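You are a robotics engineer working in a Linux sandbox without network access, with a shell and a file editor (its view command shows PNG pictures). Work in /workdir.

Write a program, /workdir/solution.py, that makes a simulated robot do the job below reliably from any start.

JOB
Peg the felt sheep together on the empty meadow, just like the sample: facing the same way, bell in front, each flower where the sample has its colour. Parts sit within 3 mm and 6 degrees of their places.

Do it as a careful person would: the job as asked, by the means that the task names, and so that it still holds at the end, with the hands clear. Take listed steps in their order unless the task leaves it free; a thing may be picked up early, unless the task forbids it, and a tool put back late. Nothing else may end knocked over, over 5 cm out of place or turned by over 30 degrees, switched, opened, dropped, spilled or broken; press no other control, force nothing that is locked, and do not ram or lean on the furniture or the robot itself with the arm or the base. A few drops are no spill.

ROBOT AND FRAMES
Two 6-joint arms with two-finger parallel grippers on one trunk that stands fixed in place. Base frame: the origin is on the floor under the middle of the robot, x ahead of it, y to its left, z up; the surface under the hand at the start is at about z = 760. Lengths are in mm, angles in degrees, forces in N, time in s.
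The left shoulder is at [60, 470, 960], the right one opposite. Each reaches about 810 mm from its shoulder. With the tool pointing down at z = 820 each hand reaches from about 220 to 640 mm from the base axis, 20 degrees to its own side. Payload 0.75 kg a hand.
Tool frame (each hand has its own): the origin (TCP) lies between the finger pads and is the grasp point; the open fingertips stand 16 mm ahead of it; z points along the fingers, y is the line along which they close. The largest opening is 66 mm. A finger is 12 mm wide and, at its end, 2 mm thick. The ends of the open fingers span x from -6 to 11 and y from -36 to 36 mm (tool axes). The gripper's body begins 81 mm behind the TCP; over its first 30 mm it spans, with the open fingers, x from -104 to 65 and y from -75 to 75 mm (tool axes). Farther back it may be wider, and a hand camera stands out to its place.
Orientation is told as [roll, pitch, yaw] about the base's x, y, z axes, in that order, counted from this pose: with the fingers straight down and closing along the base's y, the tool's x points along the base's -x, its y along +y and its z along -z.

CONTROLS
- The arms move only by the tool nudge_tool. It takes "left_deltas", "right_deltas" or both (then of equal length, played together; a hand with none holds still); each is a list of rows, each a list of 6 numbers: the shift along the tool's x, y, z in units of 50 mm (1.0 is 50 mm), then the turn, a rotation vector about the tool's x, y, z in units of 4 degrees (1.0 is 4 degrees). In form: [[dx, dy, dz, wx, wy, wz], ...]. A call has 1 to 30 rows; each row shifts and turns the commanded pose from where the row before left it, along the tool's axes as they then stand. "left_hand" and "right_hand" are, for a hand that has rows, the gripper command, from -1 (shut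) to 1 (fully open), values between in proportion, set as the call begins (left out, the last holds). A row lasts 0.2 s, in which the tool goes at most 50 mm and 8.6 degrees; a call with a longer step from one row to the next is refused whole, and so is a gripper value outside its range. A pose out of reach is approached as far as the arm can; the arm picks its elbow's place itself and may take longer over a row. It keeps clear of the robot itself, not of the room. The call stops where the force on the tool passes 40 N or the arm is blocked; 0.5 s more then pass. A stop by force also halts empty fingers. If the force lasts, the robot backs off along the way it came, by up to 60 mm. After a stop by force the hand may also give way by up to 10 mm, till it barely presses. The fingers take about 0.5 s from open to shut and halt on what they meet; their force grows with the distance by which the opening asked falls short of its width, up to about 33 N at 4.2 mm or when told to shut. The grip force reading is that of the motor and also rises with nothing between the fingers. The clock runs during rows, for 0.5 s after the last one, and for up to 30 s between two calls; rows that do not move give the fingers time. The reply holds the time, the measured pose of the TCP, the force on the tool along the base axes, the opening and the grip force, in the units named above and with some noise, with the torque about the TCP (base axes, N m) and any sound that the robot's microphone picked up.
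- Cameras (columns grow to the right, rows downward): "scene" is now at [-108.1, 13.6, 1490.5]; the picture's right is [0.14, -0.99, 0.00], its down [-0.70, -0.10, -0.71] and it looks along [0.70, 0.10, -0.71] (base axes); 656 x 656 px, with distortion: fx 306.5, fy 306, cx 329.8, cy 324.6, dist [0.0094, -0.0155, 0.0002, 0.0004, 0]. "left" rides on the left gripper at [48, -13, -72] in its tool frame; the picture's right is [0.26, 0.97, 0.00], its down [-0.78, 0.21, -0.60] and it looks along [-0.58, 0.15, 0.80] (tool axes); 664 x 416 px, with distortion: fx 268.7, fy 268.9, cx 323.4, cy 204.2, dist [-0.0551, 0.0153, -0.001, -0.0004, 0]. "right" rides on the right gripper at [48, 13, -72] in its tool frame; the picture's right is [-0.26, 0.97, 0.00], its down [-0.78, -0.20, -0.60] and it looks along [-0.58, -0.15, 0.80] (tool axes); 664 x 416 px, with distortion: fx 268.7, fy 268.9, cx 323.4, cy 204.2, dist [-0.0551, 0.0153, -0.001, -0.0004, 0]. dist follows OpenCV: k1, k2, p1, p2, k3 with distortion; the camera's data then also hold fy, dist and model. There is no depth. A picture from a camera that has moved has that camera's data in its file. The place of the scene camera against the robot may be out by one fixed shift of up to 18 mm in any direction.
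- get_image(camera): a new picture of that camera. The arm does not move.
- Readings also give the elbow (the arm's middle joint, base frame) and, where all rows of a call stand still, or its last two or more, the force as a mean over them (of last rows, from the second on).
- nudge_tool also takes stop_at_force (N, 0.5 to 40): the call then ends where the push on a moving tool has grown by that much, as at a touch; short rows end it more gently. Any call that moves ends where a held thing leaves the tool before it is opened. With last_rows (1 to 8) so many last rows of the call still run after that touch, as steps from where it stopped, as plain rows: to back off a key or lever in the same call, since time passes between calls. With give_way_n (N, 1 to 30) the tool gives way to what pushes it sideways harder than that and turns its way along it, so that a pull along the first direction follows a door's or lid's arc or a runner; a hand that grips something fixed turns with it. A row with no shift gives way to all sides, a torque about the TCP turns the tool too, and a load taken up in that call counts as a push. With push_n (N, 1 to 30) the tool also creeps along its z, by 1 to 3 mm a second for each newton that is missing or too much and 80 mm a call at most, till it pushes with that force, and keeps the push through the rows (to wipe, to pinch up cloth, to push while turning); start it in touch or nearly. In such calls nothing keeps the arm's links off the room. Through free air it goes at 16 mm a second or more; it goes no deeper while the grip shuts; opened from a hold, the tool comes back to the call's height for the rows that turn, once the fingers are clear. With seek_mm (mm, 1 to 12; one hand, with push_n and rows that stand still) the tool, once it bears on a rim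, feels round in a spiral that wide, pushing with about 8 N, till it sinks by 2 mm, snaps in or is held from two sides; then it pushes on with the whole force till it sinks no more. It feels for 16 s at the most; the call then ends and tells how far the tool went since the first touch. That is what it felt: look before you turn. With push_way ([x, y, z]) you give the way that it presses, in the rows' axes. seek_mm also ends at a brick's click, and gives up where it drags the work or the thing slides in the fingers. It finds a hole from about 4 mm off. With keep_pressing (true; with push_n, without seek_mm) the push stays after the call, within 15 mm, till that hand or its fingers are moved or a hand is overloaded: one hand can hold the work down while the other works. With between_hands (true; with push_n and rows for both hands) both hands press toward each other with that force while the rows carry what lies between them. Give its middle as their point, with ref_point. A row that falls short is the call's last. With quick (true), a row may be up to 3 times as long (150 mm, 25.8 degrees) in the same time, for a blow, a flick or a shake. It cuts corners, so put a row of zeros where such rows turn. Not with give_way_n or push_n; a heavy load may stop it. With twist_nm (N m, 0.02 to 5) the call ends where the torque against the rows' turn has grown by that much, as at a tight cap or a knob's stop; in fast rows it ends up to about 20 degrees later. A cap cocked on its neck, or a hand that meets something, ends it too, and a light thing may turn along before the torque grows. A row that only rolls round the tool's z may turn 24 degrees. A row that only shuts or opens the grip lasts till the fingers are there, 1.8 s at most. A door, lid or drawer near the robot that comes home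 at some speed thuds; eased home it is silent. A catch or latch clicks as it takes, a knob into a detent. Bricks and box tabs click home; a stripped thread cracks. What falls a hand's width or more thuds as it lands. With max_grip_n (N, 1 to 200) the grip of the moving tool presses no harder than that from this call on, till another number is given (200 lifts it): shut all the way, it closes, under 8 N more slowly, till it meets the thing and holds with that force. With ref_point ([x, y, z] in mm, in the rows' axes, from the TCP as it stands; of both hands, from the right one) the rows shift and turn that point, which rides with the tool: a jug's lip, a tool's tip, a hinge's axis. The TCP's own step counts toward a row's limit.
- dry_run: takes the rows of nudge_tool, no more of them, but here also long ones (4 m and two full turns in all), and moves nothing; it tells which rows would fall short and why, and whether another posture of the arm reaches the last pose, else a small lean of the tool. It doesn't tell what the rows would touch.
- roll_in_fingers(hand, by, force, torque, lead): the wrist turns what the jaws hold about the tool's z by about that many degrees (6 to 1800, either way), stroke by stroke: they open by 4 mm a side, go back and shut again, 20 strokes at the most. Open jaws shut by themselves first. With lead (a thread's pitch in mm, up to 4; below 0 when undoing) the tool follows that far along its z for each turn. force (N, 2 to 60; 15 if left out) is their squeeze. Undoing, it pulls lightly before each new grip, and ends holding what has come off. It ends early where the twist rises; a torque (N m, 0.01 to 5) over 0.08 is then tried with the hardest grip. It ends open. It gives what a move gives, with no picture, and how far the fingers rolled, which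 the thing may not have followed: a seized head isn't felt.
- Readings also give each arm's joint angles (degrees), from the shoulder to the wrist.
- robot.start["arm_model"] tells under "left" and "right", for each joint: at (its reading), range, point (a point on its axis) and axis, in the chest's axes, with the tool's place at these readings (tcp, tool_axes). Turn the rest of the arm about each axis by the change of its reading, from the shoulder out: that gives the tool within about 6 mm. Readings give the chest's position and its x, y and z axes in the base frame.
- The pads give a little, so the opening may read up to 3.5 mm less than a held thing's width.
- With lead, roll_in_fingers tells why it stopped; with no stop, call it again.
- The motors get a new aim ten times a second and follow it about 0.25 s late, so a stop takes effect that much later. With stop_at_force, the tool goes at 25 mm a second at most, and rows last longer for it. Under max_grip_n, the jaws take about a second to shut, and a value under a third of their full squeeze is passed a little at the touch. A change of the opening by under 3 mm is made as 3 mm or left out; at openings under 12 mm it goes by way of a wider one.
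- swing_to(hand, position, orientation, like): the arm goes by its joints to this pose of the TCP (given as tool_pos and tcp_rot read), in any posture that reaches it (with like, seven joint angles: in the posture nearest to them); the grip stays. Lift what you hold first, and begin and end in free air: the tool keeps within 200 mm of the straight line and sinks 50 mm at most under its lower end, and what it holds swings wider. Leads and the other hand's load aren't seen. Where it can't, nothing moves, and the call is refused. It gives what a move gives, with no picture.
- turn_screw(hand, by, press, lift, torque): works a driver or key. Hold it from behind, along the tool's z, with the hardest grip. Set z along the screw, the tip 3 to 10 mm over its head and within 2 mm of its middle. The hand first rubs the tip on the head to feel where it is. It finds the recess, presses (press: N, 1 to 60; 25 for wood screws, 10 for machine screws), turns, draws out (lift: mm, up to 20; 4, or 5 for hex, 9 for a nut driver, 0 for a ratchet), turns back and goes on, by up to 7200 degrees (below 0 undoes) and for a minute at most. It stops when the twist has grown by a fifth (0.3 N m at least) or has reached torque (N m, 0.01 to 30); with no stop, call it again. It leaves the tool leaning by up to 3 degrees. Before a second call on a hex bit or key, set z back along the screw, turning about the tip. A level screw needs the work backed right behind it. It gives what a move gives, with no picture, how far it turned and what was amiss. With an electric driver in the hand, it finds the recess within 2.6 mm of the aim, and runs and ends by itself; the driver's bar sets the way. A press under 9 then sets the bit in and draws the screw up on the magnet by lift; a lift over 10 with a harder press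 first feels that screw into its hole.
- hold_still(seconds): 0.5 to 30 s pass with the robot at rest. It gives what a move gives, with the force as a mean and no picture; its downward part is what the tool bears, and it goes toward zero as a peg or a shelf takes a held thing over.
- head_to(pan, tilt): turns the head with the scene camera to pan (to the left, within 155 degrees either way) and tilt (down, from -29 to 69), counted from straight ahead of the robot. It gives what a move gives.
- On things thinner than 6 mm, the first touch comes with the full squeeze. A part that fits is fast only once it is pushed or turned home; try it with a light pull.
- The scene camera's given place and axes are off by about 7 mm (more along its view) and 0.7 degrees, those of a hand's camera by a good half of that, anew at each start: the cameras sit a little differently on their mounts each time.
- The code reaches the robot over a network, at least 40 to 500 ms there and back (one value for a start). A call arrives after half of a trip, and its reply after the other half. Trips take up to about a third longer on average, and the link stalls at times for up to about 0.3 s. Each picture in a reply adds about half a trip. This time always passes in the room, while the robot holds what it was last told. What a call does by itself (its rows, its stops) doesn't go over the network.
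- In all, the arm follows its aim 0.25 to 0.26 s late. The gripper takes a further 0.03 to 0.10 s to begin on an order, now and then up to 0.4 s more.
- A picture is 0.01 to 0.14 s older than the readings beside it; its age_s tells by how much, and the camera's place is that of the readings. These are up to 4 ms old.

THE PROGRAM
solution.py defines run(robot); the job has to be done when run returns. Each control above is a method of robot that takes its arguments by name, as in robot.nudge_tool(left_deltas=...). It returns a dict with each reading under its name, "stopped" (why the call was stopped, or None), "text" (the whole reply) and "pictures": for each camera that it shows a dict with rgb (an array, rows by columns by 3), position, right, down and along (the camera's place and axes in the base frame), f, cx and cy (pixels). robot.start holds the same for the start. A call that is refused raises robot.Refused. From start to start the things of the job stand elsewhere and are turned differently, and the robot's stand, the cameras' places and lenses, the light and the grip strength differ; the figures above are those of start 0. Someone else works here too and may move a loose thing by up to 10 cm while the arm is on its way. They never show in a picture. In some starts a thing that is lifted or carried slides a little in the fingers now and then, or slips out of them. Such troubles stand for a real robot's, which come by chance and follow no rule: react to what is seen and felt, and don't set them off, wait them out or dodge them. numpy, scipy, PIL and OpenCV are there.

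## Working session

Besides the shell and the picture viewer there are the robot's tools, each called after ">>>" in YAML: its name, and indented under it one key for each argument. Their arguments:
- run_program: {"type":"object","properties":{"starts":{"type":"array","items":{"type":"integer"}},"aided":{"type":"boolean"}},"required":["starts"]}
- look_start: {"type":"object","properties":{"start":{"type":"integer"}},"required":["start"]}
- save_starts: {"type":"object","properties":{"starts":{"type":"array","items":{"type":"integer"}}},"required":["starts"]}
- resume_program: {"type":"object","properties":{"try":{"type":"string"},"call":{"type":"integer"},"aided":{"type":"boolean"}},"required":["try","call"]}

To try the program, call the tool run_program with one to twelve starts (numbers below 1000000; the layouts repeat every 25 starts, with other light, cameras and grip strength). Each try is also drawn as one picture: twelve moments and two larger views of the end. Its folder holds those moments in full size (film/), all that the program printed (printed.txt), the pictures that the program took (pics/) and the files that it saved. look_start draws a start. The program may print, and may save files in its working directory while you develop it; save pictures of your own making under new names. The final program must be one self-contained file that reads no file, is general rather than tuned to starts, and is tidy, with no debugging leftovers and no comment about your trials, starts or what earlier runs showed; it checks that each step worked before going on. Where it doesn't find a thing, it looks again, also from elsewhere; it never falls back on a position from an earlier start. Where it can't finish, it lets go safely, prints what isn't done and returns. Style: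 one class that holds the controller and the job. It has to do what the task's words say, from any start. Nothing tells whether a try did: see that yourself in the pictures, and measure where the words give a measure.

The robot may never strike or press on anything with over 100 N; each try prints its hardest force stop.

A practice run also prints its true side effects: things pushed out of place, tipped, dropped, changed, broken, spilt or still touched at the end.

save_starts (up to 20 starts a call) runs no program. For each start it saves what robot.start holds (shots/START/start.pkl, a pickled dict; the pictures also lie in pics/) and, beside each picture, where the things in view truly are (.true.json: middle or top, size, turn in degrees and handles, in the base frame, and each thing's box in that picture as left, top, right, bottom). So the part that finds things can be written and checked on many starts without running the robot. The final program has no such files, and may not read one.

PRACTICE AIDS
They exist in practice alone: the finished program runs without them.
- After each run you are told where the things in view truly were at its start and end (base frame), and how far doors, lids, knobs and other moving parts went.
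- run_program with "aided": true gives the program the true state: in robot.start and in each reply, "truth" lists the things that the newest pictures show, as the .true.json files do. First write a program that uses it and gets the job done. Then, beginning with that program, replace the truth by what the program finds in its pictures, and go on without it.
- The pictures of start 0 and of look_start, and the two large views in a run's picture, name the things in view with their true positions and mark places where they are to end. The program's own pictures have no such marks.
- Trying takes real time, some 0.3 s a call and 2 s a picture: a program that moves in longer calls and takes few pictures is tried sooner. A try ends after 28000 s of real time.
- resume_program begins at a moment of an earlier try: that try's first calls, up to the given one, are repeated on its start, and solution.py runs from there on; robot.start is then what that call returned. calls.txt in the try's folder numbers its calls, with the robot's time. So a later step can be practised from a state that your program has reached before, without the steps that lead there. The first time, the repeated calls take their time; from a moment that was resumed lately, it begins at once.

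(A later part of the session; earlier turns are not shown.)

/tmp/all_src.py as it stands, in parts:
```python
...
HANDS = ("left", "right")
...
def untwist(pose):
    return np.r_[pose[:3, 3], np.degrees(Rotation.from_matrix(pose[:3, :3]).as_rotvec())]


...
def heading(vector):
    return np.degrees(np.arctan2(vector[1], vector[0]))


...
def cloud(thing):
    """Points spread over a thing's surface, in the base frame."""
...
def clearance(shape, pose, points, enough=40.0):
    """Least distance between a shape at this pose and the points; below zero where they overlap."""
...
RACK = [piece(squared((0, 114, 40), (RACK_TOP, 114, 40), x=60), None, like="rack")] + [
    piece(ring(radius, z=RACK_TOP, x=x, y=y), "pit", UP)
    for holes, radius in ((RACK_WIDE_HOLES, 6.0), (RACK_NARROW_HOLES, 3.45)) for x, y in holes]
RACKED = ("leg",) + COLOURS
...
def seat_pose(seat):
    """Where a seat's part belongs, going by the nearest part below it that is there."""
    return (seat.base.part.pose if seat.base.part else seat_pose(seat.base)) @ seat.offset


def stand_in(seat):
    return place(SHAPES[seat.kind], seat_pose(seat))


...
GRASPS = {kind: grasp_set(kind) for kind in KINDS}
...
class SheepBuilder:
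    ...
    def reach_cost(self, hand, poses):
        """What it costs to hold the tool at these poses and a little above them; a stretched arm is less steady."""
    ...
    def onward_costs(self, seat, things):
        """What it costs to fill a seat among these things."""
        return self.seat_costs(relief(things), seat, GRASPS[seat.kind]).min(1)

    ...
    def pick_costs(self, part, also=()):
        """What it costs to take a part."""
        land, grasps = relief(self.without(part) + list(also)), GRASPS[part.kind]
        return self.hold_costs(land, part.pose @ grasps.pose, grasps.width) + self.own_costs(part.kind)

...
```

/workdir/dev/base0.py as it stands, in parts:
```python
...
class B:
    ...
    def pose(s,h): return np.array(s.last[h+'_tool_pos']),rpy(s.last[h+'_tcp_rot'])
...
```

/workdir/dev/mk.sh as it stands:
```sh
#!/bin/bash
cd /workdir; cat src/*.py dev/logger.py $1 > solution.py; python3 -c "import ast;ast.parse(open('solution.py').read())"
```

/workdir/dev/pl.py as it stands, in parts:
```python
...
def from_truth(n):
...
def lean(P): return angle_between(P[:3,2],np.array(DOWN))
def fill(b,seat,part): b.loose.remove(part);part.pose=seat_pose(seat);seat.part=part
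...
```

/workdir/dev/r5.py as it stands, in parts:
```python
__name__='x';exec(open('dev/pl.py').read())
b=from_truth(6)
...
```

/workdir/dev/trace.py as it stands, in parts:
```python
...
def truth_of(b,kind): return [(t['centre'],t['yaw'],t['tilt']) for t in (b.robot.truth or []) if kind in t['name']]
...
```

```bash
sleep 120; sort -n /tmp/p0.txt /tmp/p1.txt | cut -c1-330
```

```text
 0 | pi R30:1.3 | bl R35:1.1 | ye R30:0.8 | or L30:0.9 | le R30:0.9 | le R30:0.9 | le R40:1.8 | le R40:1.9 | bo L40:2.0 | tu R20:0.9 | co R25:2.5 | he R20:1.7 | ea L16:3.7~R11:1.0 | ea L19:4.5~R50:1.7 | tu L55:5.5
 1 | ye L45:2.2 | le R40:1.8 | le R40:2.1 | pi L35:1.4 | bl R30:1.0 | le R40:1.4 | le R40:2.0 | or R25:0.6 | bo R30:2.9 | tu R30:1.3 | co R45:3.7 | he R50:2.3 | ea L28:3.3 | ea R19:8.3~R50:5.5 | tu L50:4.8
 2 | ye R45:2.2 | pi R35:1.6 | le R35:1.2 | le R40:1.9 | bl R30:0.8 | le R40:1.6 | le R40:2.1 | or R20:0.4 | bo R5:3.5~R30:0.9 | tu R35:1.6 | co R40:3.2 | he R40:3.3 | ea R50:5.3 | ea R11:7.5~R50:4.9 | tu L55:5.8
 3 | ye R45:2.6 | pi L40:1.6 | le R45:1.8 | le R45:2.4 | bl R30:0.9 | le L45:2.6 | le R50:3.6 | or R25:0.5 | bo R25:1.5 | tu R25:0.9 | co R35:3.5 | he R0:4.2~R40:1.7 | ea R50:4.8 | ea R27:10.1~R50:6.0 | tu L55:7.7
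 4 | ye L45:1.9 | pi L35:1.2 | le R35:1.2 | le R35:1.7 | bl R25:0.6 | le R40:1.6 | le L45:2.0 | or R20:0.3 | bo R25:1.2 | tu L45:3.1 | co R35:3.3 | he R40:1.7 | ea L24:2.9 | ea L31:8.0^L45:3.1 | tu L50:7.1
 5 | ye R15:0.2 | pi R5:0.0 | or R0:0.0 | bl R0:0.0 | le R10:0.1 | le R5:0.1 | le R5:0.0 | le R0:0.0 | bo R5:0.0 | tu R15:0.5 | co R10:1.7 | he R15:0.2 | ea L13:1.6 | ea L11:4.0~R40:1.4 | tu L25:1.6
 6 | ye L50:2.4 | le R40:1.8 | le R45:2.3 | pi L35:1.5 | bl R35:1.3 | le R40:1.6 | le R40:2.4 | or R25:0.7 | bo R30:2.4 | tu L50:3.3 | co R10:6.4~R45:3.8 | he R50:2.3 | ea L28:3.8 | ea L37:10.8~R50:6.7 | tu L50:6.2
 7 | ye R25:0.5 | pi R15:0.2 | bl R5:0.0 | or R0:0.0 | le R15:0.2 | le R15:0.2 | le R5:0.1 | le R5:0.0 | bo R10:0.2 | tu R25:0.9 | co R10:4.7~R20:2.1 | he R20:0.4 | ea L11:1.1 | ea R51:2.5 | tu L30:2.2
 8 | ye R45:2.0 | pi R35:1.3 | le R35:1.1 | le R35:1.6 | bl R25:0.6 | le R45:1.5 | le R40:2.0 | or R20:0.3 | bo R30:0.9 | tu R20:0.9 | co L40:9.7~R35:3.2 | he R40:1.6 | ea L30:5.8 | ea L36:8.4~R50:4.5 | tu R40:3.7
 9 | ye L45:2.4 | le R45:2.3 | le L45:2.4 | pi L40:1.5 | bl L35:1.3 | le L50:3.3 | le L45:2.2 | or R30:0.8 | bo R30:2.3 | tu R30:1.3 | co R50:5.1 | he R0:4.9~R50:2.4 | ea L28:3.7 | ea L50:14.4~R50:6.9 | tu L50:5.2
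10 | pi R35:1.7 | ye R35:1.2 | bl R35:1.2 | or R30:0.9 | le R30:0.8 | le R30:0.9 | le R35:1.5 | le R40:1.9 | bo R5:4.8~L45:2.3 | tu L40:1.9 | co R0:5.1~R30:2.6 | he R30:2.0 | ea R13:1.1 | ea L19:5.0~R50:2.0 | tu L55:7.2
11 | le L50:2.9 | le L50:3.5 | or R45:2.7 | bl R45:2.2 | le L40:1.6 | le L40:2.1 | pi L35:1.2 | ye L30:0.8 | bo R0:4.8~L45:2.2 | tu R55:4.5 | co R10:6.2~L40:3.4 | he R0:3.9~L40:1.4 | ea L37:9.5~R33:5.4 | ea R28:12.9~L50:7.5 | tu L50:4.3
12 | ye R30:1.0 | pi R25:0.5 | bl R15:0.2 | or R5:0.0 | le R25:0.5 | le R20:0.8 | le R15:0.2 | le R25:0.6 | bo R15:1.6 | tu R10:0.4 | co L45:7.3~R25:2.4 | he R25:1.7 | ea R20:4.1 | ea L40:10.7~R50:4.3 | tu L50:9.2^R25:2.3
13 | ye R40:1.8 | pi R35:1.1 | le R35:1.0 | le R35:1.6 | bl R25:0.5 | le R40:1.6 | le R40:2.0 | or R15:0.2 | bo R25:0.8 | tu R30:1.4 | co R30:3.8 | he R40:2.8 | ea L28:3.0 | ea L28:7.9~R50:4.4 | tu L50:4.4
14 | or R15:0.2 | bl R20:0.4 | pi L20:0.4 | ye L30:0.9 | le L5:0.0 | le L0:0.0 | le L0:0.0 | le L5:0.0 | bo R35:1.1 | tu R25:1.0 | co R35:3.0 | he R35:3.2 | ea L11:0.9 | ea R19:4.1~L22:0.9 | tu R40:4.1
15 | ye R15:0.3 | pi R10:0.1 | or R10:0.1 | bl R0:0.0 | le R25:0.7 | le R30:0.7 | le R35:1.3 | le R40:1.4 | bo R5:0.0 | tu R10:0.3 | co R10:1.7 | he R20:0.3 | ea R11:1.4 | ea R41:8.5~R45:2.2 | tu R35:3.0
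16 | ye R40:1.9 | pi R35:1.2 | le R35:1.1 | le R35:1.6 | bl R25:0.6 | le R40:1.6 | le R40:2.0 | or R15:0.3 | bo R25:1.2 | tu R20:0.8 | co R35:3.0 | he R10:4.0~R40:1.4 | ea L28:3.1 | ea L19:7.6~R50:4.4 | tu R40:3.4
17 | pi R10:0.1 | ye R20:0.4 | bl R0:0.0 | or R0:0.0 | le R15:0.2 | le R15:0.2 | le R5:0.1 | le R5:0.0 | bo R10:0.2 | tu R10:0.3 | co R40:4.4 | he R20:0.4 | ea L13:1.2 | ea R13:4.8~R51:2.1 | tu L25:1.7
18 | or L20:0.4 | bl R25:0.8 | ye L25:0.5 | pi L15:0.2 | le L25:0.7 | le L20:0.5 | le L20:0.4 | le L15:0.3 | bo R40:1.5 | tu R30:1.2 | co R10:5.0~L20:2.2 | he L30:1.0 | ea L10:2.3 | ea L31:inf | tu R45:4.6
19 | ye L35:1.6 | pi L30:1.0 | le R30:0.9 | le R35:1.6 | bl R25:0.6 | le R40:1.4 | le R40:2.0 | or R15:0.2 | bo R5:3.2~R25:0.7 | tu R20:0.7 | co R35:3.2 | he R35:1.5 | ea L14:5.2~L24:2.5 | ea L18:9.9~R50:4.5 | tu L45:4.0
20 | or R35:1.5 | bl R30:0.8 | le R30:0.8 | le R25:1.2 | pi R20:0.3 | ye R10:0.1 | le R30:1.0 | le R35:1.3 | bo R25:0.5 | tu R30:1.5 | co R20:2.1 | he R15:0.9 | ea R51:4.9 | ea L30:5.6~R6:1.7 | tu R20:1.3
22 | le R45:2.3 | or R30:1.4 | bl R30:0.9 | pi R30:1.0 | le R40:1.6 | le L40:1.5 | le R40:1.8 | ye L25:0.7 | bo R5:4.6~L45:2.0 | tu R45:2.8 | co R45:5.3 | he R5:3.9~L40:1.3 | ea R30:3.2 | ea L50:7.7 | tu R45:3.8
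24 | pi L5:0.0 | ye L15:0.2 | or R0:0.0 | bl R0:0.0 | le R15:0.2 | le R10:0.1 | le R10:0.1 | le R15:0.2 | bo R10:0.4 | tu R10:0.3 | co R10:1.9 | he R20:0.5 | ea R12:1.0 | ea R40:2.0 | tu R25:1.7
```

```bash
cd /workdir; sort -n /tmp/p0.txt /tmp/p1.txt | grep "^2[13]" | cut -c1-330; cat > dev/r6.py <<'EOF'
__name__='x';exec(open('dev/pl.py').read())
for n in map(int,sys.argv[1:]):
    b=from_truth(n)
    for s in b.seats[:12]: fill(b,s,[p for p in b.loose if p.kind==s.kind][0])
    S=b.seats[12:];print(n,seat_pose(S[2])[:3,3].round(),[heading(seat_pose(s)[:2,1]).round() for s in S[:2]])
    for s in S:
        txt=[]
        others=[o for o in S if o is not s]
        for sub in ([],others[:1],others[1:],others):
            G=GRASPS[s.kind];c=b.onward_costs(s,b.built+b.fixtures+[stand_in(o) for o in sub])+G.cost;h,k=np.unravel_index(c.argmin(),c.shape)
            txt.append(f'{"".join(str(S.index(o)) for o in sub):2s} {"LR"[h]}{lean(G.pose[k]):.0f} w{G.width[k]:.0f} {c.min():.1f}')
        print('  ',S.index(s),' | '.join(txt))
EOF
OMP_NUM_THREADS=1 python3 dev/r6.py 0 2 3 9 11 18 22
```

```text
21 | ye R40:1.7 | pi R35:1.1 | le R30:0.9 | le R30:1.5 | bl R25:0.6 | le R25:0.6 | le R25:1.2 | or R15:0.2 | bo R25:0.7 | tu R15:0.6 | co R35:2.9 | he L45:6.4~R35:1.2 | ea L36:9.2~R40:5.1 | ea L39:9.1~R50:4.6 | tu R35:3.1
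23 | ye R35:1.0 | pi R25:0.6 | le R30:0.8 | le L35:1.2 | bl R15:0.2 | or R10:0.1 | le R30:0.9 | le L35:1.4 | bo R20:0.3 | tu R10:0.4 | co R30:2.6 | he R30:0.9 | ea L40:8.4~L19:2.1 | ea L28:9.4~R40:3.6 | tu L40:3.5
0 [547. -88. 887.] [np.float64(-134.0), np.float64(46.0)]
   0    R20 w16 0.7 | 1  R20 w16 0.7 | 2  R20 w16 0.7 | 12 R20 w16 0.7
   1    R30 w16 0.9 | 0  R30 w16 0.9 | 2  R31 w22 2.8 | 02 R31 w22 2.8
   2    R25 w19 1.4 | 0  R25 w19 1.5 | 1  R25 w19 1.4 | 01 R25 w19 2.1
2 [610. -41. 887.] [np.float64(-50.0), np.float64(130.0)]
   0    R40 w29 3.6 | 1  R40 w29 3.6 | 2  R40 w29 3.6 | 12 R40 w29 3.6
   1    L50 w16 2.1 | 0  L50 w16 2.1 | 2  L50 w16 2.1 | 02 L50 w16 2.1
   2    R45 w19 1.9 | 0  R45 w19 2.2 | 1  R45 w19 2.2 | 01 R45 w19 3.0
3 [609. -38. 887.] [np.float64(-57.0), np.float64(123.0)]
   0    R40 w29 3.6 | 1  R40 w29 3.6 | 2  R40 w29 3.6 | 12 R40 w29 3.6
   1    L55 w16 1.9 | 0  L55 w16 1.9 | 2  L55 w16 1.9 | 02 L55 w16 1.9
   2    R45 w19 2.0 | 0  R45 w19 2.2 | 1  R45 w19 2.3 | 01 R45 w19 3.0
9 [621.  -5. 887.] [np.float64(-50.0), np.float64(130.0)]
   0    L55 w16 3.4 | 1  L55 w16 3.4 | 2  R50 w29 4.0 | 12 R50 w29 4.0
   1    L50 w16 1.7 | 0  L50 w16 1.7 | 2  L50 w16 1.7 | 02 L50 w16 1.7
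   2    R55 w19 2.3 | 0  L55 w19 3.5 | 1  R55 w19 3.6 | 01 R50 w19 3.7
11 [596.  59. 887.] [np.float64(43.0), np.float64(-137.0)]
   0    L45 w29 3.7 | 1  L45 w29 3.7 | 2  L60 w22 6.3 | 12 L0 w16 inf
   1    R50 w16 2.2 | 0  R50 w16 2.2 | 2  R50 w16 2.2 | 02 R50 w16 2.2
   2    L40 w19 1.6 | 0  L45 w19 1.6 | 1  L45 w19 1.6 | 01 L45 w19 1.6
18 [512.  73. 887.] [np.float64(-11.0), np.float64(169.0)]
   0    L30 w16 0.9 | 1  L30 w16 0.9 | 2  L25 w16 2.5 | 12 L25 w16 2.5
   1    L20 w16 0.7 | 0  L20 w16 0.7 | 2  L20 w16 0.7 | 02 L20 w16 0.7
   2    L20 w19 0.9 | 0  L20 w19 0.9 | 1  L20 w19 1.6 | 01 L35 w19 1.7
22 [561.  24. 887.] [np.float64(46.0), np.float64(-134.0)]
   0    R50 w16 2.2 | 1  R50 w16 2.2 | 2  R45 w19 4.8 | 12 R45 w19 4.8
   1    R40 w16 1.2 | 0  R40 w16 1.2 | 2  R40 w16 1.3 | 02 R40 w16 1.3
   2    L40 w19 1.5 | 0  L40 w19 1.6 | 1  L40 w19 1.6 | 01 L40 w19 1.7
```

```bash
cd /workdir && bash dev/mk.sh dev/trace.py; export OMP_NUM_THREADS=1; (timeout 560 python3 dev/dry.py 18 0 & timeout 560 python3 dev/dry.py 4 0; wait); for d in 18_0 04_0; do grep -v "edge\|meas\|spot\|hold\|grip\|RUB\|lower\|DONE\|SEAT" /tmp/dry/$d/notes.txt | cut -c1-150 | tail -22; done
```

```text
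calls 320 rows 3209 pics 147
calls 379 rows 3772 pics 176
[t742 c432]  pick ear left lean 45/15 w 16.5 cost 2.3  [388.  46. 761.]
  onward 1.0 False
TROUBLE no ear part is in reach
no ear part is in reach; looking again
[t802 c467] LETGO {'left': (66.0, False), 'right': (66.0, False)}
TROUBLE no ear part is in reach
no ear part is in reach; looking again
[t802 c467] LETGO {'left': (66.0, False), 'right': (66.0, False)}
TROUBLE no ear part is in reach
no ear part is in reach; looking again
[t802 c467] LETGO {'left': (66.0, False), 'right': (66.0, False)}
TROUBLE no ear part is in reach
no ear part is in reach; looking again
[t802 c467] LETGO {'left': (66.0, False), 'right': (66.0, False)}
TROUBLE no ear part is in reach
no ear part is in reach; looking again
[t802 c467] LETGO {'left': (66.0, False), 'right': (66.0, False)}
TROUBLE no ear part is in reach
no ear part is in reach; looking again
[t802 c467] LETGO {'left': (66.0, False), 'right': (66.0, False)}
QUIT
END 801.8000000000371 67.69140672683716
  onward 0.2 False
[t481 c279]  pick body right lean 25/25 w 55.0 cost 1.2  [ 516. -191.  760.]
  onward 0.9 False
[t524 c310]  pick tuft left lean 45/45 w 19.4 cost 3.1  [593. 178. 760.]
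  onward 2.0 False
[t586 c345]  pick collar right lean 35/35 w 30.0 cost 3.3  [ 444. -137.  760.]
  onward 2.5 False
[t647 c380]  pick head right lean 40/40 w 36.0 cost 1.7  [ 355. -109.  760.]
  onward 0.9 False
[t697 c413]  pick ear left lean 50/24 w 15.6 cost 2.9  [504. 191. 761.]
  onward 2.1 False
  detours 401 best 6.6 in 23s
[t757 c449]  pick ear left lean 0/31 w 15.6 cost 8.2 rest [604.  71. 761.]
  onward 7.1 (array([460., 104., 765.,   0.,   0., -30.]), True)
[t810 c482]  pick ear left lean 45/45 w 15.6 cost 3.1  [460. 104. 765.]
  onward 1.0 False
[t865 c515]  pick tuft left lean 50/50 w 19.4 cost 7.1  [530.  82. 760.]
  onward 2.9 False
[t927 c551] LETGO {'left': (66.0, False), 'right': (66.0, False)}
[t927 c551] LETGO {'left': (66.0, False), 'right': (66.0, False)}
the sheep is finished
END 943.9000000000619 84.63357877731323
```

```bash
cd /workdir && head -8 /tmp/dry/18_0/notes.txt | cut -c1-150; cat > dev/r7.py <<'EOF'
__name__='x';exec(open('dev/pl.py').read())
for n in range(25):
    b=from_truth(n);sheep=[stand_in(s) for s in b.seats[:12]];out=[]
    for p in b.loose:
        if p.kind not in RACKED:
            a,c=b.pick_costs(p).min(),b.pick_costs(p,sheep).min()
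            if c>3.5: out.append(f'{p.kind} {p.pose[:2,3].round()} yaw {heading(p.pose[:2,1]):.0f} {a:.1f} {c:.1f}')
    print(n,out)
EOF
OMP_NUM_THREADS=1 python3 dev/r7.py
```

```text
[t11 c2] SEAT orange 0 try 1
[t11 c2]  pick orange left lean 20/20 w 22.0 cost 0.4  [342. -69. 764.]
  spot r 0.50 m 1.00 n 69 [0. 0. 0. 0. 0. 0.]
  spot r 0.50 m 1.00 n 91 [0. 0. 0. 0. 0. 0.]
   edge [-0.1 -0.3  0. ] dz -2.0 F [0.7, -0.6, -0.7]
[t27 c11]   grip 22.0 0.2 F [0.7, -0.6, -0.7] q [ 66.  51.  59. -14.  54.  43.]
  hold [-0. -0. -0.  0.  0.  0.] 22.0
  onward 0.2 False
0 []
1 []
2 []
3 ['tuft [665.  36.] yaw -97 3.7 3.7']
4 []
5 []
6 []
7 []
8 []
9 ['ear [738. 178.] yaw 71 5.0 5.0']
10 []
11 []
12 []
13 []
14 []
15 ['ear [593. -24.] yaw 89 2.4 4.8']
16 []
17 []
18 ['ear [271.  74.] yaw 38 inf inf']
19 []
20 []
21 []
22 []
23 []
24 []
```

```bash
cd /workdir && cat > dev/r8.py <<'EOF'
__name__='x';exec(open('dev/pl.py').read())
b=from_truth(18)
print([(t['name'],t['centre'],t['yaw'],t['tilt']) for t in truth_of(18)])
p=[p for p in b.loose if p.kind=='ear' and p.pose[0,3]<300][0];G=GRASPS['ear']
print(untwist(b.rack.part.pose),clearance(RACK,b.rack.part.pose,cloud(p)),[(t.kind,round(clearance(t.shape,t.pose,cloud(p)),1)) for t in b.loose if t is not p and clearance(t.shape,t.pose,cloud(p))<40])
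print([np.isfinite(b.reach_cost(h,p.pose@G.pose)).sum() for h in HANDS])
EOF
OMP_NUM_THREADS=1 python3 dev/r8.py; ls shots/18/pics
```

```text
[('green meadow base', [492.0, 45.0, 770.0], -101.0, 0), ('black sheep leg', [302.0, 49.0, 792.0], -90.0, 0), ('black sheep leg', [342.0, 49.0, 792.0], -90.0, 0), ('black sheep leg', [302.0, 11.0, 792.0], -90.0, 0), ('black sheep leg', [342.0, 11.0, 792.0], -90.0, 0), ('yellow felt flower', [302.0, -111.0, 785.0], -90.0, 0), ('pink felt flower', [302.0, -69.0, 785.0], -90.0, 0), ('blue felt flower', [342.0, -111.0, 785.0], -90.0, 0), ('orange felt flower', [342.0, -69.0, 785.0], -90.0, 0), ('woolly sheep body', [449.0, -135.0, 796.0], -90.0, 0), ('red bell collar', [534.0, -116.0, 764.0], 15.0, 0), ('black sheep head', [455.0, 246.0, 777.0], 61.0, 0), ('black sheep ear', [390.0, 31.0, 764.0], -167.0, 31), ('black sheep ear', [283.0, 84.0, 773.0], -45.0, 24), ('cream wool tuft', [645.0, -131.0, 774.0], 91.0, 0), ('cream wool tuft', [389.0, -128.0, 774.0], -119.0, 0)]
[322.   48.5 760.    0.    0.  -90. ] -6.9029287061670175 [('leg', np.float64(29.7))]
[np.int64(891), np.int64(176)]
000_left.json
000_left.png
000_left.true.json
000_right.json
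000_right.png
000_right.true.json
000_scene.json
000_scene.png
000_scene.true.json
```

View /workdir/shots/18/pics/000_scene.png

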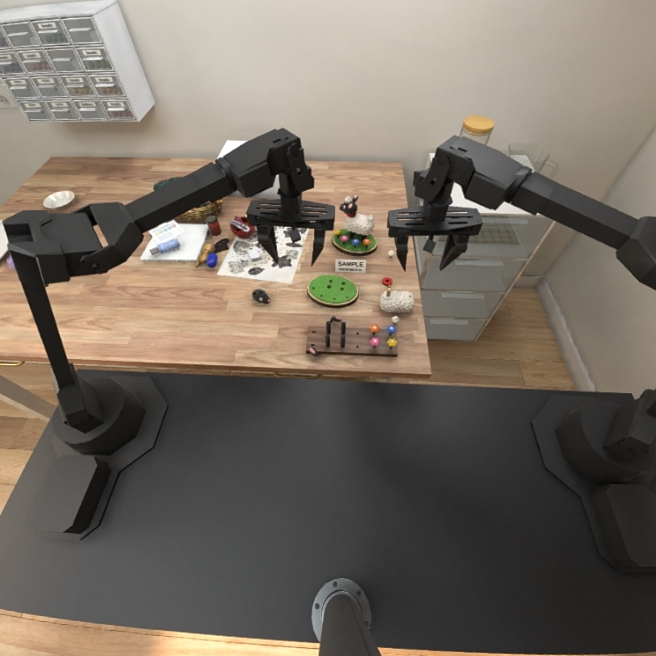

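```bash
cd /workdir && ls && wc -l src/*.py && cat dev/mk.sh && ls runs | tail -5
```

```text
dev
m1.py
m2.py
pics
runs
shots
solution.py
src
start0
tl.py
v_a.png
v_b.png
v_c.png
v_layouts.png
v_scenes.png
   165 src/a_geom.py
   412 src/b_shapes.py
   389 src/c_vision.py
   271 src/e_motion.py
   251 src/f_survey.py
   137 src/g_plan.py
   325 src/h_job.py
  1950 total
#!/bin/bash
cd /workdir; cat src/*.py dev/logger.py $1 > solution.py; python3 -c "import ast;ast.parse(open('solution.py').read())"
019_start5
019_start6
020_start0
021_start0
022_start0
```

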